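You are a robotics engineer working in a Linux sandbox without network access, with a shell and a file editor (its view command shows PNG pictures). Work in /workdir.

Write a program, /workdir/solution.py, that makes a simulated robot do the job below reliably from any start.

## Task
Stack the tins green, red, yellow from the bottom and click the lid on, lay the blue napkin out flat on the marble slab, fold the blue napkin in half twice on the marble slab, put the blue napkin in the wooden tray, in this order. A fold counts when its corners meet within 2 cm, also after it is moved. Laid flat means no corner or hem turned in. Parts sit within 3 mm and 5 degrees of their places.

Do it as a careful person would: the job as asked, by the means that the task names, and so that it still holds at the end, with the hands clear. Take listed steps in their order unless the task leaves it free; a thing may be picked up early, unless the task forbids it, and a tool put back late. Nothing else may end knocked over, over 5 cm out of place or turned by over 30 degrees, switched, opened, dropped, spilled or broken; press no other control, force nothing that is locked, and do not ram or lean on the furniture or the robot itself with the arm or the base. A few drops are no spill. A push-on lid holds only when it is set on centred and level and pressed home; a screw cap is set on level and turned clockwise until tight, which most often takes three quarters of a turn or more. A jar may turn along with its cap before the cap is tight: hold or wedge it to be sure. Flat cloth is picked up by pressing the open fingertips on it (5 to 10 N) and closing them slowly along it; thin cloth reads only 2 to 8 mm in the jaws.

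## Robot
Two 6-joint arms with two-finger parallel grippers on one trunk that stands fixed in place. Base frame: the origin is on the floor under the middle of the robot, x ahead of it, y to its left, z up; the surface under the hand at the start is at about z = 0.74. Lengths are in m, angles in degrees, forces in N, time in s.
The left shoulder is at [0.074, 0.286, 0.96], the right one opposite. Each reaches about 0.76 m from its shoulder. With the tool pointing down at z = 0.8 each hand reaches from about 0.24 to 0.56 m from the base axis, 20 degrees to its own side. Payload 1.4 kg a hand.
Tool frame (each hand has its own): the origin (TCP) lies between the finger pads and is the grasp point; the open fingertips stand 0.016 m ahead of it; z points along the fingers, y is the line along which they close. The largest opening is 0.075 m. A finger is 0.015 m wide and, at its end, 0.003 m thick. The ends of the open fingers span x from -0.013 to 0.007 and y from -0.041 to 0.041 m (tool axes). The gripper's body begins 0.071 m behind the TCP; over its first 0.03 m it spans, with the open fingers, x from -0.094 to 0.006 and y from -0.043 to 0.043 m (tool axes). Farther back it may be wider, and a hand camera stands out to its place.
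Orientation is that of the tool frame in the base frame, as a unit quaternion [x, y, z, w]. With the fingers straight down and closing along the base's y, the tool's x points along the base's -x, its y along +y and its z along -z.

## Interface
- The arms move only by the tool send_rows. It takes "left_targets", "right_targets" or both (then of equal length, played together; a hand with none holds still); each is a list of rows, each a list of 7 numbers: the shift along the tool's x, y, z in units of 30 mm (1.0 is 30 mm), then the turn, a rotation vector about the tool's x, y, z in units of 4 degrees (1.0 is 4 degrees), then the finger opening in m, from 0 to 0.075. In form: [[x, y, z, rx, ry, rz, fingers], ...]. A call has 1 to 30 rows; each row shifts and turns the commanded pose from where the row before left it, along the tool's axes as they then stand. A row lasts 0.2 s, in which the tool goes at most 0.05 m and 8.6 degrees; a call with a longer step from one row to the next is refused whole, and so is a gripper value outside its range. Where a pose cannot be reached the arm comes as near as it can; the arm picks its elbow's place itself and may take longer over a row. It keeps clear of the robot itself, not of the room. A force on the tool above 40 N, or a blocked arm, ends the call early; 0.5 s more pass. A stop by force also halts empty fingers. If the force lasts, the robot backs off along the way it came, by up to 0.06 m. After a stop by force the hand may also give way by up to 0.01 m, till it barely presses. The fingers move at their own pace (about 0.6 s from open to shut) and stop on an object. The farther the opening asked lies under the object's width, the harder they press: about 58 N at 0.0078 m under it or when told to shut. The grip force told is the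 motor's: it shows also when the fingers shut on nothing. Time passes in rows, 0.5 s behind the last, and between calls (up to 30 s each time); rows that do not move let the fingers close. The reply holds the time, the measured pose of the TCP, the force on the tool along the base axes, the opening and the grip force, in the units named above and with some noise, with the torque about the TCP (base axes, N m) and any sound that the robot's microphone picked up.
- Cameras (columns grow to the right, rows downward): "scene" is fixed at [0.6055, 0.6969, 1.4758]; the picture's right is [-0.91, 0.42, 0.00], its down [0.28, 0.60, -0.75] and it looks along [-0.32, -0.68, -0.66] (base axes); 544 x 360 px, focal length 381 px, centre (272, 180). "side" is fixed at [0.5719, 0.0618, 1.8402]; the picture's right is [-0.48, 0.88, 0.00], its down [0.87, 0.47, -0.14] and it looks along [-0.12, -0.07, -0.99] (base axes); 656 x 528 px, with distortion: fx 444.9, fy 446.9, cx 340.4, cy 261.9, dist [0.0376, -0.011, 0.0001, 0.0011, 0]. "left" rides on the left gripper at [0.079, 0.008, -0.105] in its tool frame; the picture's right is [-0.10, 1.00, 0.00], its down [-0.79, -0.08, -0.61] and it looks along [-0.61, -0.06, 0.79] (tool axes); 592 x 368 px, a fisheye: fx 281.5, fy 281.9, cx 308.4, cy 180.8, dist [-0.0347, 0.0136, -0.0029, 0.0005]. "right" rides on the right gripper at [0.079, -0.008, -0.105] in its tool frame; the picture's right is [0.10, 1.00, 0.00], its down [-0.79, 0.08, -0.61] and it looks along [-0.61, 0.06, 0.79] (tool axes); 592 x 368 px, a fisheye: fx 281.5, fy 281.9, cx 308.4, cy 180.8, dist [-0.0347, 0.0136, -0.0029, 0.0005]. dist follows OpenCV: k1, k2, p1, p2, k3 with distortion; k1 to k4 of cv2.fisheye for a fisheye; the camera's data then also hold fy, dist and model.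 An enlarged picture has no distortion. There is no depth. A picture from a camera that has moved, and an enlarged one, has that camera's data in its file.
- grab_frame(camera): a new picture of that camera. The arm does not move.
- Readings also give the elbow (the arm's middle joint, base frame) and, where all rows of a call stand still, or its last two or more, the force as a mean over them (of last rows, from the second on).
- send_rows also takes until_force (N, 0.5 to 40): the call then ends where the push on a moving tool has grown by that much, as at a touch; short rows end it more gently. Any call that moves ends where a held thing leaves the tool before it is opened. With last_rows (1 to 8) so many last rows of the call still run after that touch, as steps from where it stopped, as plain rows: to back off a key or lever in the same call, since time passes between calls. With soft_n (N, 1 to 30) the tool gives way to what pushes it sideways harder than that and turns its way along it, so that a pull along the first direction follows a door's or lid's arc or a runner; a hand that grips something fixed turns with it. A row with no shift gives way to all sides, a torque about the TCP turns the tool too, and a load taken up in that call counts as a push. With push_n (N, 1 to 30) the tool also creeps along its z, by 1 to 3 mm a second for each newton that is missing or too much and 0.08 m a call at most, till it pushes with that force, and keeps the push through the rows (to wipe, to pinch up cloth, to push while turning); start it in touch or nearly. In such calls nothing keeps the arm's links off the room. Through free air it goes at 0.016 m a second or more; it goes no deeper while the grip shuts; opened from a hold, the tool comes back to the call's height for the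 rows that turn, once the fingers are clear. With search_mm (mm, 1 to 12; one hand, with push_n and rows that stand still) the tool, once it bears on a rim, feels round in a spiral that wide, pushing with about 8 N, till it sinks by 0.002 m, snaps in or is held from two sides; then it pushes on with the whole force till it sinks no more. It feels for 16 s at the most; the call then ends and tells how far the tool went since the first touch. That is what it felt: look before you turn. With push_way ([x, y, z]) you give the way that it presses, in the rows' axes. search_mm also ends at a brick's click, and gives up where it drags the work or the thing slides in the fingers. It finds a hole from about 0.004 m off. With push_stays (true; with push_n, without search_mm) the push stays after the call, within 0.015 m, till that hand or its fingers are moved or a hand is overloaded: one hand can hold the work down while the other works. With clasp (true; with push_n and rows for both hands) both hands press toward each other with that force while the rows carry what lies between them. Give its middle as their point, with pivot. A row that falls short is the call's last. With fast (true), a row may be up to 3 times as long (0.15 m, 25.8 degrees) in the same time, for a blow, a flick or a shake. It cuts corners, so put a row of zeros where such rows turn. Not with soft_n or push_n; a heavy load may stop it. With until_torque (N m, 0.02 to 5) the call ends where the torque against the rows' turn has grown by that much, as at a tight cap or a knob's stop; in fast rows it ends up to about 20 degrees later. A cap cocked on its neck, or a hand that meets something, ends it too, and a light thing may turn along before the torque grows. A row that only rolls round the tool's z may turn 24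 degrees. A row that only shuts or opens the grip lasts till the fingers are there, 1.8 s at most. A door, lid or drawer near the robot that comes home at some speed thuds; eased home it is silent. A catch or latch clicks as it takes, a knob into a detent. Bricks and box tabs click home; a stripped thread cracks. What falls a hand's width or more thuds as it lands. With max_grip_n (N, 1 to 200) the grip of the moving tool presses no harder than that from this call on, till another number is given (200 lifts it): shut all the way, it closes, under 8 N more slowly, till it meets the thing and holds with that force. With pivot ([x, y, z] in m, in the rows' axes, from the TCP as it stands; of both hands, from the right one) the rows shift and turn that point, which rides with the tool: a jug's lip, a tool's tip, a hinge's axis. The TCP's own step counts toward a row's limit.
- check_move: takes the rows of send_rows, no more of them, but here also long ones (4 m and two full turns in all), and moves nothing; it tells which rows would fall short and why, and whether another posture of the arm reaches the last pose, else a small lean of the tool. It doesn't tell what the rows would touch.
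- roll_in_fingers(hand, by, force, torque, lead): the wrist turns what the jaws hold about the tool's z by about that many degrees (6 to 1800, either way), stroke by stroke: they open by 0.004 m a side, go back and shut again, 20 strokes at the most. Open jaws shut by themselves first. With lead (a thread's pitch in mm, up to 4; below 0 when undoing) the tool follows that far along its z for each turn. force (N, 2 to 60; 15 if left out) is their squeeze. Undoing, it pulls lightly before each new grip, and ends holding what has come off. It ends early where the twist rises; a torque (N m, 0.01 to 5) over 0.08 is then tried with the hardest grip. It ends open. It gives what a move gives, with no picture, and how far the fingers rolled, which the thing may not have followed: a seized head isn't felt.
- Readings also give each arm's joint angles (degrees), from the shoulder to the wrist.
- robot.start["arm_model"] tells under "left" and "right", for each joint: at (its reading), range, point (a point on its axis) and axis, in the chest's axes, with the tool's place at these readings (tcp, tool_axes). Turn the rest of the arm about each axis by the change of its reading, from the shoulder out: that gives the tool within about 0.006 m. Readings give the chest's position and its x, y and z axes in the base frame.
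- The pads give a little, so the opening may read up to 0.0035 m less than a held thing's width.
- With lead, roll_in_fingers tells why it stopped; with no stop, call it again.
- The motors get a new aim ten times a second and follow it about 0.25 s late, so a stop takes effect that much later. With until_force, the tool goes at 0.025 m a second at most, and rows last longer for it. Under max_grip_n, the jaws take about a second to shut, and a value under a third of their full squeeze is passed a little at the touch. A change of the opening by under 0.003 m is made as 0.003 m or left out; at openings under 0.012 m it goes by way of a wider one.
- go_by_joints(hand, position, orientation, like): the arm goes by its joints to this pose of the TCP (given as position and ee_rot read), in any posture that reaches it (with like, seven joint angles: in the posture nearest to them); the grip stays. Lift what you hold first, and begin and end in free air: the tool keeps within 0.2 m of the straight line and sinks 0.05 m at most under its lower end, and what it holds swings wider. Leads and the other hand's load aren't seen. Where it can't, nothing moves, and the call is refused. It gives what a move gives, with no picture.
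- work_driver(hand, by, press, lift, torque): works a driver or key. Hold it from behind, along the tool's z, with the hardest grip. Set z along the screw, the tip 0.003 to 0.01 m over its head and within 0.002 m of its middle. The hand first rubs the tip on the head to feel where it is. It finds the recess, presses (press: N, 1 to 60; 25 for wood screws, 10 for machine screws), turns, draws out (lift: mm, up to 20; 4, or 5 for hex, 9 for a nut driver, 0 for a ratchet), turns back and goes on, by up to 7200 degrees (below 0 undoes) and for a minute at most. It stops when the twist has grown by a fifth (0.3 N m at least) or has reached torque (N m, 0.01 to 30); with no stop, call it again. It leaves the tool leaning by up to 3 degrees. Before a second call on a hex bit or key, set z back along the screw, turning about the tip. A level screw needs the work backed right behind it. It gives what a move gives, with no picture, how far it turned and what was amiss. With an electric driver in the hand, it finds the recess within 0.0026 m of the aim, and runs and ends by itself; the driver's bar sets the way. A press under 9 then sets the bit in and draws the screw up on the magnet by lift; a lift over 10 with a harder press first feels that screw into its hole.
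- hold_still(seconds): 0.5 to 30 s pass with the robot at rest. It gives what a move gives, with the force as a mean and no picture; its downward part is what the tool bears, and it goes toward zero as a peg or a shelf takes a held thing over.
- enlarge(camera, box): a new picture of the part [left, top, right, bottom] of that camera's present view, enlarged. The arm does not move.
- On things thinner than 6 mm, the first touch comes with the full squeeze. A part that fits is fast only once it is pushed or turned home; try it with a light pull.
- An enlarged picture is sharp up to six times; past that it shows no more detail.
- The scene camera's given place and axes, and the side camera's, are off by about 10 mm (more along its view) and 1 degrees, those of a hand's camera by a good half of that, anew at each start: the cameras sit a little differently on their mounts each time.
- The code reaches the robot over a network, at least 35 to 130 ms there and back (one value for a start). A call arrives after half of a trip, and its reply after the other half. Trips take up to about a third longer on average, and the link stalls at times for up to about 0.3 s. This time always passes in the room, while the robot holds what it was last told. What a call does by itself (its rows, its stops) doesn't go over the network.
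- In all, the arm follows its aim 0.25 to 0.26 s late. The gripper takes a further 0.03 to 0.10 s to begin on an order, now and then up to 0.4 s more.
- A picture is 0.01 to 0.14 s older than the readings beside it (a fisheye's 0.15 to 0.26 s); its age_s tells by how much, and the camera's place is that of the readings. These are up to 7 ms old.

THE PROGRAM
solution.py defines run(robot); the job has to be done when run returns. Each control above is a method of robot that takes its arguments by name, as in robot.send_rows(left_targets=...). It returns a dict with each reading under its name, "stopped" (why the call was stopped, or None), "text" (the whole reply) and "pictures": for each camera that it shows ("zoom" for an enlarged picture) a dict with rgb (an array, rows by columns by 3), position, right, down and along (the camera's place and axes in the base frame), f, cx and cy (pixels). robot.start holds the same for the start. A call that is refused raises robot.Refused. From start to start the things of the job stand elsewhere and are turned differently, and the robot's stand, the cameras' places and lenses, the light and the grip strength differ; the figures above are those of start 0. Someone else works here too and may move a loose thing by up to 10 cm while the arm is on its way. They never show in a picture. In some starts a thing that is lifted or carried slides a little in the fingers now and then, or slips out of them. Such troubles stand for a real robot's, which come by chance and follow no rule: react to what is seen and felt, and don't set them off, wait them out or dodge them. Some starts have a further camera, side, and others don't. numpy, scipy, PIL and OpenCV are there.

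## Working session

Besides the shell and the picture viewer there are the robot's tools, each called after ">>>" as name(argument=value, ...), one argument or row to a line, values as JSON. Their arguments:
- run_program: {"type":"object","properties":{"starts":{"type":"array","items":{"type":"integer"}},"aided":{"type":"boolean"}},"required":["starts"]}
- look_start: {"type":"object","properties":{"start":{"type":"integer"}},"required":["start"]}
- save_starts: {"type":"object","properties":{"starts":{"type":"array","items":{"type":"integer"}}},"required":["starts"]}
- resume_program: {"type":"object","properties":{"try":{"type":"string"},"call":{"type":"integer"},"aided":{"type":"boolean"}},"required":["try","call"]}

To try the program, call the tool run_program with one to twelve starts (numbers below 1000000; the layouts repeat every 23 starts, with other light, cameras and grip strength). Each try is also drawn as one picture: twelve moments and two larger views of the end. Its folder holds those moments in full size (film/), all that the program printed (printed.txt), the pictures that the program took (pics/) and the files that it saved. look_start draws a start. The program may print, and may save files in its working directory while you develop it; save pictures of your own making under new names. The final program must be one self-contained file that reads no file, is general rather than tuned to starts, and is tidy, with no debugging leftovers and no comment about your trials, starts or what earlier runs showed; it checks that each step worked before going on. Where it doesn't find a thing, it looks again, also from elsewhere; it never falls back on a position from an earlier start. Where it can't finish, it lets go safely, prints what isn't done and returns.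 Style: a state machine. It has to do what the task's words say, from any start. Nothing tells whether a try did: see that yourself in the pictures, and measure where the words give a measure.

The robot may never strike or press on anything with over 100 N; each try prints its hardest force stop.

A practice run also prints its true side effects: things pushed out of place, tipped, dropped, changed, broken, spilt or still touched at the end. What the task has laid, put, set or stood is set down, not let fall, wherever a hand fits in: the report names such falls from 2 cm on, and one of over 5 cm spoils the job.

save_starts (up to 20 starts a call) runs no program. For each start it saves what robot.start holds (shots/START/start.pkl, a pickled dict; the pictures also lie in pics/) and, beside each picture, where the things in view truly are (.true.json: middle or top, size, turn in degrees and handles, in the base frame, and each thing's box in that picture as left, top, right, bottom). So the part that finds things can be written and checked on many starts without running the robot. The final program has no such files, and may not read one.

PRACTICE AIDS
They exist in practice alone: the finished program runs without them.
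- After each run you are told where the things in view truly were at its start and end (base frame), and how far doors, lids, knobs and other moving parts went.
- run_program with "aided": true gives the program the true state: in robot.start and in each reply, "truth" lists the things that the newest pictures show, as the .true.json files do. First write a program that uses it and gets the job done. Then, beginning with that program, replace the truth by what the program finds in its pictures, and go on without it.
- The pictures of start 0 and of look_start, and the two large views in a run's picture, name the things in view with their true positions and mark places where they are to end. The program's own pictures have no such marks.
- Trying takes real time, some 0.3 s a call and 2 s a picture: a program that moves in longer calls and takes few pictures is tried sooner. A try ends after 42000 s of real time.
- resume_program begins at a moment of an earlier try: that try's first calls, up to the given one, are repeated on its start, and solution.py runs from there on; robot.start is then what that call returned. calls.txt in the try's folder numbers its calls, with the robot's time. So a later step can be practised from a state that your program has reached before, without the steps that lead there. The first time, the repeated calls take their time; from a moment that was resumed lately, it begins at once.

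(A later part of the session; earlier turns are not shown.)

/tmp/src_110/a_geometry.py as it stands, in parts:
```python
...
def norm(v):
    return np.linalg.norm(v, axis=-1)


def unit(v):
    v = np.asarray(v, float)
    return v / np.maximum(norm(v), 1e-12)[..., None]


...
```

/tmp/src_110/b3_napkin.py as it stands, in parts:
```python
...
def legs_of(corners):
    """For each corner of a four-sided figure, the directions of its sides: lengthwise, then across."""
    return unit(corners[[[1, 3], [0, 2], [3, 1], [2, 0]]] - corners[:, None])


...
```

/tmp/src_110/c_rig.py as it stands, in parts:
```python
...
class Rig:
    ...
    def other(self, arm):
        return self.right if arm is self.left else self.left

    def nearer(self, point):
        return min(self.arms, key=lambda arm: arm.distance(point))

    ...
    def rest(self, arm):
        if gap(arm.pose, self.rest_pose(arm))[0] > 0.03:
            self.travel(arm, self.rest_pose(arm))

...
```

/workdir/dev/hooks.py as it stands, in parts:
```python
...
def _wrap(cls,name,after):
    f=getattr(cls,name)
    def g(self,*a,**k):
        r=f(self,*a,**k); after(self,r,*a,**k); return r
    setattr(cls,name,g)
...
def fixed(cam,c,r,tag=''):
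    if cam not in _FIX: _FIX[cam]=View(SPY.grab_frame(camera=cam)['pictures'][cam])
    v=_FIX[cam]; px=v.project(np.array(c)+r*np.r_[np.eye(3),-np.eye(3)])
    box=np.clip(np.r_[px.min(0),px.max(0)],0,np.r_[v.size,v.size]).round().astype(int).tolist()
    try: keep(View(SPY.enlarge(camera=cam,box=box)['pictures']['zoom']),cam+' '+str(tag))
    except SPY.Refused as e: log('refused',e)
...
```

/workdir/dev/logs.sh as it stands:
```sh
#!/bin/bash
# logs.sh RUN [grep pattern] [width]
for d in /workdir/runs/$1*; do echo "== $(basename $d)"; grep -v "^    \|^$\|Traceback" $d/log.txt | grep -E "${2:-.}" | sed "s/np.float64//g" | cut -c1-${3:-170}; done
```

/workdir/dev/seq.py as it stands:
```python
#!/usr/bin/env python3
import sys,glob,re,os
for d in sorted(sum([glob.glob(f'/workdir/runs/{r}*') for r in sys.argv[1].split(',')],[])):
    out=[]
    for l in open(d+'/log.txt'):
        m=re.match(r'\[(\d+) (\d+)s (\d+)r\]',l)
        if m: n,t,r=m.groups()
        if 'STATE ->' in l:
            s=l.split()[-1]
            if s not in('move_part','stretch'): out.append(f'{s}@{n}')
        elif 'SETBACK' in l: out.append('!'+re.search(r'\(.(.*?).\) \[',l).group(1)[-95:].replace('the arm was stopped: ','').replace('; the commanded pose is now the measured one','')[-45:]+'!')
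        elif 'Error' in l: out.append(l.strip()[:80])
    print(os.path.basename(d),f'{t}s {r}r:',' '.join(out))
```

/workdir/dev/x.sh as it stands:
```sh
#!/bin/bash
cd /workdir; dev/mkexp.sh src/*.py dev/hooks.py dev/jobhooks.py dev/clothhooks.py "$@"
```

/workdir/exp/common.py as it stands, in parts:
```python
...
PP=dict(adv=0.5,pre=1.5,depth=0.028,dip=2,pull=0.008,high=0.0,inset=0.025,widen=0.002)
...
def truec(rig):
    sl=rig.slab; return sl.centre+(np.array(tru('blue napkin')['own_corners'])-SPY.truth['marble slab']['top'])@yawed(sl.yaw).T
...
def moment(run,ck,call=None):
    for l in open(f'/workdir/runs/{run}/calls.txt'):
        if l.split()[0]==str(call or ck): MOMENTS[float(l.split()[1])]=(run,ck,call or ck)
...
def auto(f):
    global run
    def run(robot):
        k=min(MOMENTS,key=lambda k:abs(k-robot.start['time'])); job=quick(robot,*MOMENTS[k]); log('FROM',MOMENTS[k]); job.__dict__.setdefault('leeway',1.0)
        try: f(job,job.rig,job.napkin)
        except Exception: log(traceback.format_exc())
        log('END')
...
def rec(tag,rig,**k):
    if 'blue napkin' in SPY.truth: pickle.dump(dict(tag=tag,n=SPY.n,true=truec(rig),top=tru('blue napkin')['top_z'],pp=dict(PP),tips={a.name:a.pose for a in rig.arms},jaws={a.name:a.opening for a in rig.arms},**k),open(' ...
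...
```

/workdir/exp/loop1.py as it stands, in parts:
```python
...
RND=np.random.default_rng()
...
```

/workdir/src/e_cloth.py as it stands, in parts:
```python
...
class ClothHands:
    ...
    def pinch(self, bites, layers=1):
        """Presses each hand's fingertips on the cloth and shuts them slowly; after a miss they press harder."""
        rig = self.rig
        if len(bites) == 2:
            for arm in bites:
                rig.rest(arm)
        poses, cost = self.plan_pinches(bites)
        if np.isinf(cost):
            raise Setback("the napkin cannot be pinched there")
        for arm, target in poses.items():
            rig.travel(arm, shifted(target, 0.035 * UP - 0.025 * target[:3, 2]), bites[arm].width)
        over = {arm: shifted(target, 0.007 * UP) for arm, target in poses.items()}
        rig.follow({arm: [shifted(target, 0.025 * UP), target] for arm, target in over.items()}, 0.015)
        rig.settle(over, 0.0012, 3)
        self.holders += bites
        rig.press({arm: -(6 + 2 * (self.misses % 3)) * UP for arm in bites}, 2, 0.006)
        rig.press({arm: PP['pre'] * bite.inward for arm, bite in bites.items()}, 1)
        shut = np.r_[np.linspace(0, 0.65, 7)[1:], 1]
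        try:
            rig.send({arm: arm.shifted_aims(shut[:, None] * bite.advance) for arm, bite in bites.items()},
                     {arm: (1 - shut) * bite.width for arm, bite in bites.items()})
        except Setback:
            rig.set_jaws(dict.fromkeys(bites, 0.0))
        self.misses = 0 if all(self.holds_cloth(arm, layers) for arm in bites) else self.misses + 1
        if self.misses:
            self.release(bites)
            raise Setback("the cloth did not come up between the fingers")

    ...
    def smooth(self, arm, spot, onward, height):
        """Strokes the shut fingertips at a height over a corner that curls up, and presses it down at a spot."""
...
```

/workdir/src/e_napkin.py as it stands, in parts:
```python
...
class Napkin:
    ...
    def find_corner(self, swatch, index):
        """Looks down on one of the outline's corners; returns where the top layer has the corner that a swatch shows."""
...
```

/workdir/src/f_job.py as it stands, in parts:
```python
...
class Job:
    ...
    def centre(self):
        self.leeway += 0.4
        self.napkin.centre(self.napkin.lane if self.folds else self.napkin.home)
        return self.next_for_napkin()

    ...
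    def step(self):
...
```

```bash
cd /workdir && dev/logs.sh 116; dev/logs.sh 117
```

```text
== 116_start15
02:55:33
[322 446s 0r] FROM ('099_start15', 322, 322)
[330 460s 32r]   drawn [('left', 1.8, [-22, 2, 2], 'yaw 90 z [-0.01  0.01 -1.  ]')]
[330 460s 32r] SPREAD pinched [19, 5] [[541, 439, 15], [540, 452, 1], [564, 145, 1], [559, 144, 1]] top 24
[331 461s 38r] SPREAD lifted [44, 4] [[510, 443, 40], [528, 452, 1], [566, 150, 1], [562, 149, 1]] top 52
[331 461s 38r] END
== 117_start15
02:57:22
[322 446s 0r] FROM ('099_start15', 322, 322)
[329 458s 31r]   drawn [('left', 1.8, [-20, 0, 2], 'yaw 91 z [ 0.04  0.01 -1.  ]')]
[329 458s 31r] SPREAD pinched [19, 5] [[541, 442, 16], [542, 454, 1], [564, 146, 1], [559, 145, 1]] top 16
[330 460s 37r] SPREAD lifted [49, 4] [[498, 445, 40], [526, 456, 1], [566, 151, 1], [562, 149, 1]] top 47
[330 460s 37r] END
```

```bash
cd /workdir && cat > exp/k.py <<'EOF'
moment('099_start15',295)
def f(job,rig,n):
    job.state='find_napkin'
    for i in range(5): job.step()
auto(f)
EOF
dev/x.sh exp/common.py exp/loop1.py exp/k.py; python3 -c "import solution"
```

```text
(no output)
```

>>> resume_program(
  try="099_start15",
  call=295,
  aided=true,
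)

```text
start 15: the program ran to its end; ended at 485 s after 49 calls; force stops 0; side effects: none; picture: runs/118_start15/film.png
truly, at the start (base frame, m): green tiffin tin middle [0.295, 0.54, 0.763], turned -90.0 degrees; red tiffin tin middle [0.307, 0.056, 0.763], turned -113.0 degrees; yellow tiffin tin middle [0.277, 0.66, 0.763], turned 119.0 degrees; tiffin lid middle [0.272, -0.083, 0.754], turned 131.0 degrees; blue napkin middle [0.556, 0.024, 0.76], its own corners [[0.559, 0.053, 0.741], [0.631, -0.002, 0.742], [0.59, 0.061, 0.778], [0.464, 0.024, 0.741]], 21% lying open; marble slab top [0.41, 0.29, 0.75], turned -90.0 degrees; lunch tray top [0.468, 0.6, 0.745], turned -89.0 degrees; wooden tray middle [0.468, 0.6, 0.751], turned -89.0 degrees
truly, at the end (base frame, m): green tiffin tin middle [0.295, 0.54, 0.763], turned -90.0 degrees; red tiffin tin middle [0.295, 0.541, 0.803], turned -43.0 degrees; yellow tiffin tin middle [0.295, 0.542, 0.843], turned 121.0 degrees; tiffin lid middle [0.295, 0.542, 0.874], turned -148.0 degrees; blue napkin middle [0.462, 0.291, 0.753], its own corners [[0.539, 0.439, 0.753], [0.543, 0.44, 0.751], [0.537, 0.139, 0.751], [0.53, 0.157, 0.77]], 49% lying open; marble slab top [0.41, 0.29, 0.75], turned -90.0 degrees; lunch tray top [0.468, 0.6, 0.745], turned -89.0 degrees
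```

```bash
cd /workdir && dev/logs.sh 118 . 220; cd dev; ./n.py 118 5 300
```

```text
== 118_start15
02:59:21
[295 396s 0r] FROM ('099_start15', 295, 295)
[301 404s 7r]   seen search 2 share 1.02 hem [0.316] open 0.96
[301 404s 7r]   SHAPE find_napkin -> fold_once sides [308, 300, 312, 313] cg [4, 1, 1, 6] eg 6 true [313, 300, 307, 314] [437, 435] 0.96
[301 404s 7r] STATE -> fold_once
[301 404s 7r] PP {'adv': 0.5077, 'pre': 2.0243, 'depth': 0.022, 'dip': 2.0, 'pull': 0.0, 'high': 0.0019, 'inset': 0.025, 'widen': 0.0025}
[311 422s 33r]   drawn [('left', 2.1, [20, 4, 4], 'yaw 94 z [ 0.03  0.4  -0.92]'), ('right', 1.8, [21, 3, 2], 'yaw 95 z [ 0.    0.58 -0.82]')]
[315 433s 91r] SPREAD released [4, 27] [[552, 443, 3], [555, 445, 1], [559, 138, 1], [552, 156, 20]] top 20
[319 443s 99r]   seen fold_once 1 share 0.51 hem [0.32] open 0.49
[322 448s 103r]   swatch top shift [0, -2] fit 0.81 true-found [[-3, -4, -5], [-10, 14, 14]]
[325 451s 106r]   swatch top shift [-2, 1] fit 0.81 true-found [[1, 3, -3], [4, 5, -5]]
[325 451s 108r]   SHAPE fold_once -> centre sides [152, 306, 150, 312] cg [3, 5, 5, 2] eg 8 true [4, 307, 27, 288] [305, 290] 0.49
[325 451s 108r] NAP  [[552, 443, 753], [555, 445, 751], [559, 138, 751], [552, 156, 770]] open 0.49 top 0.77 jaws []
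[325 451s 108r] STATE -> near
[337 470s 139r]   seen centre 1 share 0.51 hem [0.327] open 0.49
[337 470s 139r]   SHAPE near -> fold_twice sides [153, 300, 152, 327] cg [4, 3, 4, 1] eg 9 true [5, 301, 27, 283] [300, 284] 0.49
[337 470s 139r] NAP  [[539, 439, 753], [543, 440, 751], [537, 139, 751], [530, 157, 770]] open 0.49 top 0.77 jaws []
[337 470s 139r] STATE -> unfold
[338 473s 142r]   drawn [('left', 74.9, [-268, 89, 284], 'yaw 40 z [ 0.31  0.25 -0.92]'), ('right', 74.5, [-268, -666, 278], 'yaw -40 z [ 0.3  -0.25 -0.92]')]
[338 473s 142r] SETBACK unfold Setback('the napkin cannot be pinched there') ['unfold', '_fold2', 'fold', '_pn', 'pinch']
[338 473s 142r] STATE -> find_napkin
[344 485s 152r]   seen search 2 share 0.51 hem [0.325] open 0.49
[344 485s 152r]   SHAPE find_napkin -> fold_twice sides [151, 298, 155, 317] cg [2, 2, 4, 1] eg 6 true [5, 301, 27, 283] [300, 284] 0.49
[344 485s 152r] NAP  [[539, 439, 753], [543, 440, 751], [537, 139, 751], [530, 157, 770]] open 0.49 top 0.77 jaws []
[344 485s 152r] STATE -> unfold
[344 485s 152r] END
4
```

View /workdir/view/v.png

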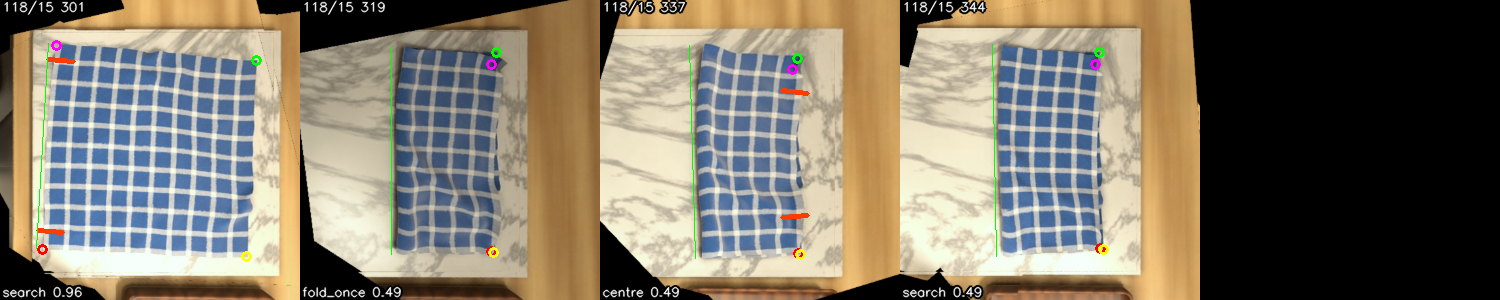

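```bash
cd /workdir && cat >> exp/loop1.py <<'EOF'
def _sm(n,r):
    rig=n.rig; c=n.cloth.corners
    for i,sw in ((1,0),(2,3)):
        t=truec(rig); t=t[norm(t-c[i])<0.06]; legs=legs_of(c)[i]; arm=rig.nearer(c[i])
        if len(t) and (t[:,2].max()-rig.slab.centre[2]>0.009 or RND.uniform()<0.15):
            fixed('scene',c[i],0.04,'curl'); rig.rest(rig.other(arm)); PP.update(sh=RND.uniform(0.004,0.009),sd=RND.uniform(0.004,0.014)); rec('presmooth',rig,i=i,est=c)
            n.hands.smooth(arm,c[i]+PP['sd']*legs.sum(0),-unit(legs.sum(0)),PP['sh']); n.find_corner(n.swatches[sw],i)
_wrap(Napkin,'fold_once',_sm)
EOF
dev/x.sh exp/common.py exp/loop1.py; python3 -c "import solution"
```

```text
(no output)
```

>>> run_program(
  starts=[1,2,3,4,6,9,18,21,22,27,32,41],
  aided=true,
)

```text
start 1: the program ran to its end; ended at 2072 s after 1138 calls; force stops 0; side effects: none; picture: runs/119_start1/film.png
truly, at the start (base frame, m): green tiffin tin middle [0.3, 0.24, 0.763], turned -172.0 degrees; red tiffin tin middle [0.258, -0.249, 0.763], turned -91.0 degrees; yellow tiffin tin middle [0.304, 0.374, 0.763], turned -49.0 degrees; tiffin lid middle [0.275, -0.375, 0.754], turned -51.0 degrees; blue napkin middle [0.548, -0.281, 0.763], its own corners [[0.548, -0.266, 0.741], [0.613, -0.341, 0.743], [0.574, -0.261, 0.79], [0.461, -0.209, 0.741]], 17% lying open; marble slab top [0.41, -0.01, 0.75], turned -90.0 degrees; lunch tray top [0.501, 0.319, 0.745], turned -91.0 degrees; wooden tray middle [0.501, 0.319, 0.751], turned -91.0 degrees
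truly, at the end (base frame, m): green tiffin tin middle [0.302, 0.248, 0.763], turned -177.0 degrees; red tiffin tin middle [0.301, 0.248, 0.803], turned -92.0 degrees; yellow tiffin tin middle [0.301, 0.248, 0.843], turned -53.0 degrees; tiffin lid middle [0.301, 0.248, 0.874], turned 72.0 degrees; blue napkin middle [0.51, 0.311, 0.749], its own corners [[0.595, 0.248, 0.762], [0.587, 0.244, 0.755], [0.593, 0.241, 0.746], [0.591, 0.275, 0.768]], 27% lying open; marble slab top [0.41, -0.01, 0.75], turned -90.0 degrees; lunch tray top [0.501, 0.319, 0.745], turned -91.0 degrees; wooden tray middle [0.501, 0.319, 0.751], turned -91.0 degrees

start 2: the program ran to its end; ended at 1760 s after 1212 calls; force stops 0; side effects: none; picture: runs/119_start2/film.png
truly, at the start (base frame, m): green tiffin tin middle [0.255, 0.22, 0.763], turned -70.0 degrees; red tiffin tin middle [0.269, -0.24, 0.763], turned -93.0 degrees; yellow tiffin tin middle [0.295, 0.35, 0.763], turned 24.0 degrees; tiffin lid middle [0.378, -0.393, 0.754], turned 108.0 degrees; blue napkin middle [0.535, -0.304, 0.763], its own corners [[0.539, -0.291, 0.741], [0.62, -0.354, 0.741], [0.563, -0.262, 0.741], [0.437, -0.247, 0.742]], 16% lying open; marble slab top [0.41, -0.01, 0.75], turned -90.0 degrees; lunch tray top [0.484, 0.3, 0.745], turned -90.0 degrees; wooden tray middle [0.484, 0.3, 0.751], turned -90.0 degrees
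truly, at the end (base frame, m): green tiffin tin middle [0.255, 0.221, 0.763], turned -67.0 degrees; red tiffin tin middle [0.254, 0.221, 0.803], turned -97.0 degrees; yellow tiffin tin middle [0.253, 0.226, 0.847], turned 33.0 degrees; tiffin lid middle [0.378, -0.393, 0.754], turned 108.0 degrees; blue napkin middle [0.535, -0.304, 0.763], its own corners [[0.539, -0.291, 0.741], [0.62, -0.354, 0.741], [0.563, -0.262, 0.741], [0.437, -0.247, 0.742]], 16% lying open; marble slab top [0.41, -0.01, 0.75], turned -90.0 degrees; lunch tray top [0.484, 0.3, 0.745], turned -90.0 degrees; wooden tray middle [0.484, 0.3, 0.751], turned -90.0 degrees

start 3: the program ran to its end; ended at 2494 s after 1391 calls; force stops 0; side effects: none; picture: runs/119_start3/film.png
truly, at the start (base frame, m): green tiffin tin middle [0.268, 0.246, 0.763], turned 179.0 degrees; red tiffin tin middle [0.286, -0.251, 0.763], turned -85.0 degrees; yellow tiffin tin middle [0.268, 0.382, 0.763], turned 123.0 degrees; tiffin lid middle [0.315, -0.394, 0.754], turned 178.0 degrees; blue napkin middle [0.486, -0.386, 0.766], its own corners [[0.471, -0.356, 0.741], [0.581, -0.354, 0.741], [0.487, -0.323, 0.741], [0.366, -0.42, 0.741]], 17% lying open; marble slab top [0.41, -0.01, 0.75], turned -90.0 degrees; lunch tray top [0.461, 0.31, 0.745], turned -87.0 degrees; wooden tray middle [0.461, 0.31, 0.751], turned -87.0 degrees
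truly, at the end (base frame, m): green tiffin tin middle [0.309, 0.38, 0.763], turned 133.0 degrees; red tiffin tin middle [0.233, 0.334, 0.763], turned -84.0 degrees; yellow tiffin tin middle [0.228, 0.247, 0.763], turned 152.0 degrees; tiffin lid middle [0.228, 0.247, 0.794], turned -66.0 degrees; blue napkin middle [0.368, 0.415, 0.744], its own corners [[0.506, 0.306, 0.748], [0.329, 0.419, 0.795], [0.297, 0.445, 0.622], [0.485, 0.381, 0.77]], 28% lying open; marble slab top [0.41, -0.01, 0.75], turned -90.0 degrees; lunch tray top [0.464, 0.31, 0.745], turned -88.0 degrees; wooden tray middle [0.464, 0.31, 0.751], turned -88.0 degrees

start 4: the program ran to its end; ended at 1928 s after 1022 calls; force stops 0; side effects: none; picture: runs/119_start4/film.png
truly, at the start (base frame, m): green tiffin tin middle [0.297, 0.412, 0.763], turned 11.0 degrees; red tiffin tin middle [0.221, -0.09, 0.763], turned -88.0 degrees; yellow tiffin tin middle [0.266, 0.525, 0.763], turned 1.0 degrees; tiffin lid middle [0.248, -0.215, 0.754], turned 120.0 degrees; blue napkin middle [0.47, -0.148, 0.764], its own corners [[0.456, -0.116, 0.741], [0.556, -0.129, 0.741], [0.475, -0.092, 0.743], [0.381, -0.144, 0.748]], 15% lying open; marble slab top [0.36, 0.14, 0.75], turned -90.0 degrees; lunch tray top [0.509, 0.459, 0.745], turned -96.0 degrees; wooden tray middle [0.509, 0.459, 0.751], turned -96.0 degrees
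truly, at the end (base frame, m): green tiffin tin middle [0.298, 0.412, 0.763], turned 11.0 degrees; red tiffin tin middle [0.299, 0.412, 0.803], turned -15.0 degrees; yellow tiffin tin middle [0.299, 0.412, 0.843], turned 1.0 degrees; tiffin lid middle [0.299, 0.412, 0.874], turned 155.0 degrees; blue napkin middle [0.539, 0.061, 0.754], its own corners [[0.48, 0.124, 0.753], [0.561, 0.245, 0.741], [0.392, 0.007, 0.759], [0.564, -0.127, 0.741]], 50% lying open; marble slab top [0.36, 0.14, 0.75], turned -90.0 degrees; lunch tray top [0.509, 0.459, 0.745], turned -96.0 degrees

start 6: the program ran to its end; ended at 2012 s after 1131 calls; force stops 0; side effects: none; picture: runs/119_start6/film.png
truly, at the start (base frame, m): green tiffin tin middle [0.306, 0.26, 0.763], turned 5.0 degrees; red tiffin tin middle [0.285, -0.259, 0.763], turned -81.0 degrees; yellow tiffin tin middle [0.278, 0.395, 0.763], turned 101.0 degrees; tiffin lid middle [0.262, -0.387, 0.754], turned 50.0 degrees; blue napkin middle [0.471, -0.344, 0.765], its own corners [[0.482, -0.309, 0.741], [0.552, -0.374, 0.743], [0.506, -0.305, 0.762], [0.385, -0.307, 0.741]], 16% lying open; marble slab top [0.41, -0.01, 0.75], turned -90.0 degrees; lunch tray top [0.496, 0.316, 0.745], turned -91.0 degrees; wooden tray middle [0.496, 0.316, 0.751], turned -91.0 degrees
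truly, at the end (base frame, m): green tiffin tin middle [0.312, 0.272, 0.763], turned 24.0 degrees; red tiffin tin middle [0.312, 0.273, 0.803], turned -55.0 degrees; yellow tiffin tin middle [0.312, 0.273, 0.843], turned 123.0 degrees; tiffin lid middle [0.312, 0.273, 0.874], turned -138.0 degrees; blue napkin middle [0.482, 0.316, 0.75], its own corners [[0.563, 0.235, 0.746], [0.552, 0.236, 0.75], [0.561, 0.259, 0.75], [0.562, 0.264, 0.758]], 27% lying open; marble slab top [0.41, -0.01, 0.75], turned -90.0 degrees; lunch tray top [0.496, 0.316, 0.745], turned -91.0 degrees; wooden tray middle [0.496, 0.316, 0.751], turned -91.0 degrees

start 9: the program ran to its end; ended at 2017 s after 1148 calls; force stops 0; side effects: none; picture: runs/119_start9/film.png
truly, at the start (base frame, m): green tiffin tin middle [0.247, 0.169, 0.763], turned -90.0 degrees; red tiffin tin middle [0.252, -0.31, 0.763], turned -76.0 degrees; yellow tiffin tin middle [0.269, 0.29, 0.763], turned 128.0 degrees; tiffin lid middle [0.21, -0.449, 0.754], turned -61.0 degrees; blue napkin middle [0.487, -0.407, 0.765], its own corners [[0.482, -0.379, 0.741], [0.581, -0.429, 0.741], [0.509, -0.363, 0.752], [0.408, -0.371, 0.741]], 16% lying open; marble slab top [0.36, -0.06, 0.75], turned -90.0 degrees; lunch tray top [0.497, 0.27, 0.745], turned -90.0 degrees; wooden tray middle [0.497, 0.27, 0.751], turned -90.0 degrees
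truly, at the end (base frame, m): green tiffin tin middle [0.247, 0.17, 0.763], turned -91.0 degrees; red tiffin tin middle [0.246, 0.17, 0.803], turned -1.0 degrees; yellow tiffin tin middle [0.246, 0.17, 0.843], turned 137.0 degrees; tiffin lid middle [0.246, 0.17, 0.874], turned 7.0 degrees; blue napkin middle [0.547, -0.181, 0.75], its own corners [[0.512, -0.308, 0.741], [0.532, -0.307, 0.743], [0.471, -0.037, 0.751], [0.523, -0.015, 0.765]], 45% lying open; marble slab top [0.36, -0.06, 0.75], turned -90.0 degrees; lunch tray top [0.497, 0.27, 0.745], turned -90.0 degrees; wooden tray middle [0.497, 0.27, 0.751], turned -90.0 degrees

start 18: the program ran to its end; ended at 1728 s after 974 calls; force stops 0; side effects: none; picture: runs/119_start18/film.png
truly, at the start (base frame, m): green tiffin tin middle [0.232, 0.295, 0.763], turned -96.0 degrees; red tiffin tin middle [0.221, -0.193, 0.763], turned -179.0 degrees; yellow tiffin tin middle [0.234, 0.445, 0.763], turned -97.0 degrees; tiffin lid middle [0.317, -0.34, 0.754], turned 124.0 degrees; blue napkin middle [0.504, -0.268, 0.762], its own corners [[0.514, -0.252, 0.741], [0.584, -0.333, 0.741], [0.559, -0.217, 0.741], [0.412, -0.189, 0.759]], 18% lying open; marble slab top [0.36, 0.04, 0.75], turned -90.0 degrees; lunch tray top [0.44, 0.366, 0.745], turned -91.0 degrees; wooden tray middle [0.44, 0.366, 0.751], turned -91.0 degrees
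truly, at the end (base frame, m): green tiffin tin middle [0.233, 0.295, 0.763], turned -96.0 degrees; red tiffin tin middle [0.233, 0.296, 0.803], turned -166.0 degrees; yellow tiffin tin middle [0.234, 0.296, 0.843], turned -102.0 degrees; tiffin lid middle [0.234, 0.296, 0.874], turned -140.0 degrees; blue napkin middle [0.385, 0.052, 0.753], its own corners [[0.214, 0.19, 0.763], [0.496, 0.203, 0.771], [0.553, -0.084, 0.757], [0.256, -0.113, 0.754]], 92% lying open; marble slab top [0.36, 0.04, 0.75], turned -90.0 degrees; lunch tray top [0.44, 0.366, 0.745], turned -91.0 degrees; wooden tray middle [0.44, 0.366, 0.751], turned -91.0 degrees

start 21: the program ran to its end; ended at 2244 s after 1312 calls; force stops 0; side effects: none; picture: runs/119_start21/film.png
truly, at the start (base frame, m): green tiffin tin middle [0.298, 0.258, 0.763], turned -71.0 degrees; red tiffin tin middle [0.297, -0.259, 0.763], turned -85.0 degrees; yellow tiffin tin middle [0.254, 0.412, 0.763], turned 57.0 degrees; tiffin lid middle [0.408, -0.4, 0.754], turned 131.0 degrees; blue napkin middle [0.534, -0.387, 0.76], its own corners [[0.531, -0.342, 0.741], [0.628, -0.4, 0.741], [0.582, -0.347, 0.774], [0.443, -0.37, 0.75]], 19% lying open; marble slab top [0.41, -0.01, 0.75], turned -90.0 degrees; lunch tray top [0.485, 0.318, 0.745], turned -89.0 degrees; wooden tray middle [0.485, 0.318, 0.751], turned -89.0 degrees
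truly, at the end (base frame, m): green tiffin tin middle [0.296, 0.259, 0.763], turned -68.0 degrees; red tiffin tin middle [0.296, 0.26, 0.803], turned -95.0 degrees; yellow tiffin tin middle [0.295, 0.26, 0.843], turned 43.0 degrees; tiffin lid middle [0.295, 0.26, 0.874], turned -85.0 degrees; blue napkin middle [0.392, -0.018, 0.752], its own corners [[0.247, 0.142, 0.753], [0.234, -0.163, 0.751], [0.535, -0.176, 0.761], [0.551, 0.131, 0.757]], 94% lying open; marble slab top [0.41, -0.01, 0.75], turned -90.0 degrees; lunch tray top [0.485, 0.318, 0.745], turned -89.0 degrees; wooden tray middle [0.485, 0.318, 0.751], turned -89.0 degrees

start 22: the program ran to its end; ended at 1839 s after 978 calls; force stops 0; side effects: none; picture: runs/119_start22/film.png
truly, at the start (base frame, m): green tiffin tin middle [0.283, 0.256, 0.763], turned 173.0 degrees; red tiffin tin middle [0.278, -0.239, 0.763], turned 174.0 degrees; yellow tiffin tin middle [0.29, 0.404, 0.763], turned 142.0 degrees; tiffin lid middle [0.337, -0.395, 0.754], turned 30.0 degrees; blue napkin middle [0.512, -0.353, 0.763], its own corners [[0.514, -0.322, 0.741], [0.61, -0.371, 0.741], [0.546, -0.313, 0.771], [0.438, -0.337, 0.74]], 18% lying open; marble slab top [0.41, -0.01, 0.75], turned -90.0 degrees; lunch tray top [0.48, 0.302, 0.745], turned -90.0 degrees; wooden tray middle [0.48, 0.302, 0.751], turned -90.0 degrees
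truly, at the end (base frame, m): green tiffin tin middle [0.283, 0.257, 0.763], turned 173.0 degrees; red tiffin tin middle [0.283, 0.257, 0.803], turned 167.0 degrees; yellow tiffin tin middle [0.284, 0.258, 0.843], turned 145.0 degrees; tiffin lid middle [0.284, 0.258, 0.874], turned 132.0 degrees; blue napkin middle [0.387, -0.008, 0.752], its own corners [[0.545, -0.163, 0.757], [0.231, -0.151, 0.758], [0.229, 0.12, 0.751], [0.541, 0.121, 0.75]], 92% lying open; marble slab top [0.41, -0.01, 0.75], turned -90.0 degrees; lunch tray top [0.48, 0.302, 0.745], turned -90.0 degrees; wooden tray middle [0.48, 0.302, 0.751], turned -90.0 degrees

start 27: the program ran to its end; ended at 2400 s after 1439 calls; force stops 0; side effects: none; picture: runs/119_start27/film.png
truly, at the start (base frame, m): green tiffin tin middle [0.297, 0.412, 0.763], turned 11.0 degrees; red tiffin tin middle [0.221, -0.09, 0.763], turned -88.0 degrees; yellow tiffin tin middle [0.266, 0.525, 0.763], turned 1.0 degrees; tiffin lid middle [0.248, -0.215, 0.754], turned 120.0 degrees; blue napkin middle [0.47, -0.148, 0.764], its own corners [[0.456, -0.116, 0.741], [0.556, -0.129, 0.741], [0.475, -0.092, 0.743], [0.381, -0.144, 0.748]], 15% lying open; marble slab top [0.36, 0.14, 0.75], turned -90.0 degrees; lunch tray top [0.509, 0.459, 0.745], turned -96.0 degrees; wooden tray middle [0.509, 0.459, 0.751], turned -96.0 degrees
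truly, at the end (base frame, m): green tiffin tin middle [0.297, 0.412, 0.763], turned 11.0 degrees; red tiffin tin middle [0.298, 0.412, 0.803], turned -16.0 degrees; yellow tiffin tin middle [0.298, 0.412, 0.843], turned 2.0 degrees; tiffin lid middle [0.298, 0.412, 0.874], turned 155.0 degrees; blue napkin middle [0.506, 0.47, 0.751], its own corners [[0.574, 0.39, 0.747], [0.568, 0.387, 0.751], [0.573, 0.386, 0.747], [0.548, 0.427, 0.77]], 25% lying open; marble slab top [0.36, 0.14, 0.75], turned -90.0 degrees; lunch tray top [0.509, 0.459, 0.745], turned -96.0 degrees

start 32: the program ran to its end; ended at 2240 s after 1320 calls; force stops 0; side effects: none; picture: runs/119_start32/film.png
truly, at the start (base frame, m): green tiffin tin middle [0.247, 0.169, 0.763], turned -90.0 degrees; red tiffin tin middle [0.252, -0.31, 0.763], turned -76.0 degrees; yellow tiffin tin middle [0.269, 0.29, 0.763], turned 128.0 degrees; tiffin lid middle [0.21, -0.449, 0.754], turned -61.0 degrees; blue napkin middle [0.487, -0.407, 0.765], its own corners [[0.482, -0.379, 0.741], [0.581, -0.429, 0.741], [0.509, -0.363, 0.752], [0.408, -0.371, 0.741]], 16% lying open; marble slab top [0.36, -0.06, 0.75], turned -90.0 degrees; lunch tray top [0.497, 0.27, 0.745], turned -90.0 degrees; wooden tray middle [0.497, 0.27, 0.751], turned -90.0 degrees
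truly, at the end (base frame, m): green tiffin tin middle [0.248, 0.169, 0.763], turned -95.0 degrees; red tiffin tin middle [0.249, 0.17, 0.803], turned -2.0 degrees; yellow tiffin tin middle [0.249, 0.17, 0.843], turned 138.0 degrees; tiffin lid middle [0.249, 0.17, 0.874], turned 11.0 degrees; blue napkin middle [0.376, -0.061, 0.753], its own corners [[0.219, 0.092, 0.755], [0.243, -0.196, 0.75], [0.527, -0.217, 0.752], [0.513, 0.072, 0.772]], 91% lying open; marble slab top [0.36, -0.06, 0.75], turned -90.0 degrees; lunch tray top [0.497, 0.27, 0.745], turned -90.0 degrees; wooden tray middle [0.497, 0.27, 0.751], turned -90.0 degrees

start 41: the program ran to its end; ended at 1980 s after 1243 calls; force stops 0; side effects: none; picture: runs/119_start41/film.png
truly, at the start (base frame, m): green tiffin tin middle [0.232, 0.295, 0.763], turned -96.0 degrees; red tiffin tin middle [0.221, -0.193, 0.763], turned -179.0 degrees; yellow tiffin tin middle [0.234, 0.445, 0.763], turned -97.0 degrees; tiffin lid middle [0.317, -0.34, 0.754], turned 124.0 degrees; blue napkin middle [0.504, -0.268, 0.762], its own corners [[0.514, -0.252, 0.741], [0.584, -0.334, 0.741], [0.559, -0.218, 0.741], [0.412, -0.189, 0.759]], 18% lying open; marble slab top [0.36, 0.04, 0.75], turned -90.0 degrees; lunch tray top [0.44, 0.366, 0.745], turned -91.0 degrees; wooden tray middle [0.44, 0.366, 0.751], turned -91.0 degrees
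truly, at the end (base frame, m): green tiffin tin middle [0.232, 0.294, 0.763], turned -96.0 degrees; red tiffin tin middle [0.233, 0.295, 0.803], turned -164.0 degrees; yellow tiffin tin middle [0.234, 0.295, 0.843], turned -107.0 degrees; tiffin lid middle [0.234, 0.295, 0.874], turned -132.0 degrees; blue napkin middle [0.378, 0.02, 0.753], its own corners [[0.525, 0.183, 0.752], [0.236, 0.167, 0.751], [0.224, -0.11, 0.751], [0.52, -0.131, 0.751]], 85% lying open; marble slab top [0.36, 0.04, 0.75], turned -90.0 degrees; lunch tray top [0.44, 0.366, 0.745], turned -91.0 degrees
```

```bash
cd /workdir; dev/seq.py 119 | sed 's/@[0-9]*//g; s/the cloth did not come up between the fingers/miss/g; s/find_napkin //g; s/the napkin cannot be pinched there/unreach/g' | cut -c1-700
```

```text
119_start1 2071s 4536r: find_parts draw_out draw_out lay_flat scrape fold_once unfold !caught two layers! unfold !caught two layers! unfold !caught two layers! unfold !e arm was blocked (arm near the robot's body)! draw_out lay_flat fold_once near unfold draw_out draw_out draw_out lay_flat scrape fold_once near unfold !miss! unfold !caught two layers! unfold centre centre fold_once unfold !caught two layers! unfold centre centre fold_once unfold !miss! unfold !miss! fold_twice put_away done
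119_start18 1728s 4522r: find_parts draw_out draw_out draw_out draw_out draw_out draw_out lay_flat scrape scrape scrape lay_flat !out of reach! scrape !out of reach! scrape scrape lay_flat ! 16 (left hand): the held thing left the tool! draw_out lay_flat scrape scrape scrape draw_out draw_out draw_out lay_flat centre scrape scrape scrape if time.time()-SPY.t0>LIMIT and not j.folds: raise TimeoutError('dev limit') TimeoutError: dev limit
119_start2 1760s 1625r: find_parts !the yellow part is not where it was! find_parts !the yellow part is not where it was! find_parts !not in sight: red, yellow! find_parts !the yellow part is not where it was! find_parts !not in sight: red, yellow! find_parts !not in sight: red, yellow! find_parts !not in sight: red, yellow! find_parts !not in sight: red, yellow! find_parts !not in sight: red, yellow! find_parts !not in sight: red, yellow! find_parts !not in sight: red, yellow! find_parts !not in sight: red, yellow! find_parts !not in sight: red, yellow! find_parts !the yellow part is not where it was! find_parts !not in sight: red, yellow! find_parts !not in sight: red, yellow! find_parts !
119_start21 2243s 4501r: find_parts draw_out draw_out lay_flat centre scrape scrape scrape fold_once near unfold scrape fold_once near unfold lay_flat fold_once near unfold !caught two layers! unfold scrape centre fold_once near unfold !caught two layers! unfold scrape centre scrape fold_once unfold lay_flat !miss! lay_flat centre scrape scrape scrape lay_flat draw_out lay_flat scrape if time.time()-SPY.t0>LIMIT and not j.folds: raise TimeoutError('dev limit') TimeoutError: dev limit
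119_start22 1839s 4561r: find_parts draw_out draw_out draw_out draw_out lay_flat scrape fold_once near unfold lay_flat lay_flat lay_flat lay_flat lay_flat lay_flat lay_flat draw_out draw_out lay_flat scrape scrape scrape lay_flat scrape scrape scrape lay_flat scrape scrape scrape if time.time()-SPY.t0>LIMIT and not j.folds: raise TimeoutError('dev limit') TimeoutError: dev limit
119_start27 2400s 4922r: find_parts draw_out scrape scrape scrape lay_flat centre fold_once unfold !caught two layers! unfold scrape fold_once unfold !caught two layers! unfold !caught two layers! unfold !the napkin slipped from the fingers! draw_out lay_flat scrape fold_once unfold !miss! unfold draw_out lay_flat scrape scrape scrape lay_flat scrape scrape scrape lay_flat scrape scrape scrape lay_flat scrape scrape scrape fold_once unfold scrape scrape fold_once centre centre fold_twice !miss! centre fold_twice !miss! centre fold_twice put_away done
119_start3 2494s 4882r: find_parts draw_out lay_flat fold_once near unfold !caught two layers! unfold !caught two layers! unfold !caught two layers! unfold !e arm was blocked (arm near the robot's body)! scrape scrape centre centre fold_once unfold draw_out draw_out lay_flat fold_once near unfold !caught two layers! unfold scrape centre fold_once unfold centre fold_once unfold !out of reach! scrape centre fold_once unfold scrape centre fold_once unfold scrape fold_once fold_twice !miss! fold_twice !miss! fold_twice !miss! fold_twice !miss! fold_twice !miss! fold_twice !miss! fold_twice !miss! fold_twice !miss! fold_twice !the napkin is not in sight! fetch if time.time()-SPY.t0>LIMIT and not 
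119_start32 2240s 4504r: find_parts draw_out !miss! draw_out lay_flat scrape fold_once unfold scrape centre fold_once unfold draw_out draw_out lay_flat scrape scrape scrape lay_flat scrape scrape scrape lay_flat scrape fold_once near unfold !caught two layers! unfold !caught two layers! unfold !the napkin slipped from the fingers! draw_out lay_flat centre scrape scrape scrape lay_flat scrape scrape scrape draw_out if time.time()-SPY.t0>LIMIT and not j.folds: raise TimeoutError('dev limit') TimeoutError: dev limit
119_start4 1928s 4578r: find_parts !w 7 (left hand): the held thing left the tool! find_parts !the lid part is not where it was! find_parts draw_out draw_out draw_out lay_flat centre fold_once unfold lay_flat centre centre fold_once near unfold !miss! near unfold !caught two layers! unfold scrape fold_once unfold draw_out lay_flat centre fold_once unfold lay_flat lay_flat draw_out draw_out draw_out draw_out lay_flat if time.time()-SPY.t0>LIMIT and not j.folds: raise TimeoutError('dev limit') TimeoutError: dev limit
119_start41 1980s 4533r: find_parts draw_out draw_out lay_flat scrape scrape scrape lay_flat scrape scrape scrape lay_flat scrape scrape scrape lay_flat scrape scrape scrape lay_flat scrape scrape scrape lay_flat scrape scrape scrape lay_flat scrape scrape scrape lay_flat scrape scrape scrape lay_flat scrape scrape scrape lay_flat scrape scrape scrape lay_flat scrape if time.time()-SPY.t0>LIMIT and not j.folds: raise TimeoutError('dev limit') TimeoutError: dev limit
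119_start6 2011s 4643r: find_parts draw_out draw_out lay_flat scrape fold_once unfold !caught two layers! unfold !out of reach! lay_flat fold_once near near unfold lay_flat lay_flat lay_flat draw_out draw_out lay_flat scrape scrape fold_once near unfold centre fold_once unfold !miss! unfold !miss! unfold !miss! unfold !17 (right hand): the held thing left the tool! lay_flat fold_once near fold_twice !miss! fold_twice !miss! fold_twice put_away done
119_start9 2017s 4584r: find_parts !w 4 (left hand): the held thing left the tool! find_parts draw_out draw_out lay_flat scrape fold_once unfold !miss! unfold !caught two layers! unfold !caught two layers! unfold !caught two layers! unfold draw_out lay_flat scrape scrape scrape lay_flat scrape scrape scrape lay_flat scrape centre scrape fold_once unfold lay_flat draw_out draw_out draw_out draw_out draw_out if time.time()-SPY.t0>LIMIT and not j.folds: raise TimeoutError('dev limit') TimeoutError: dev limit
```

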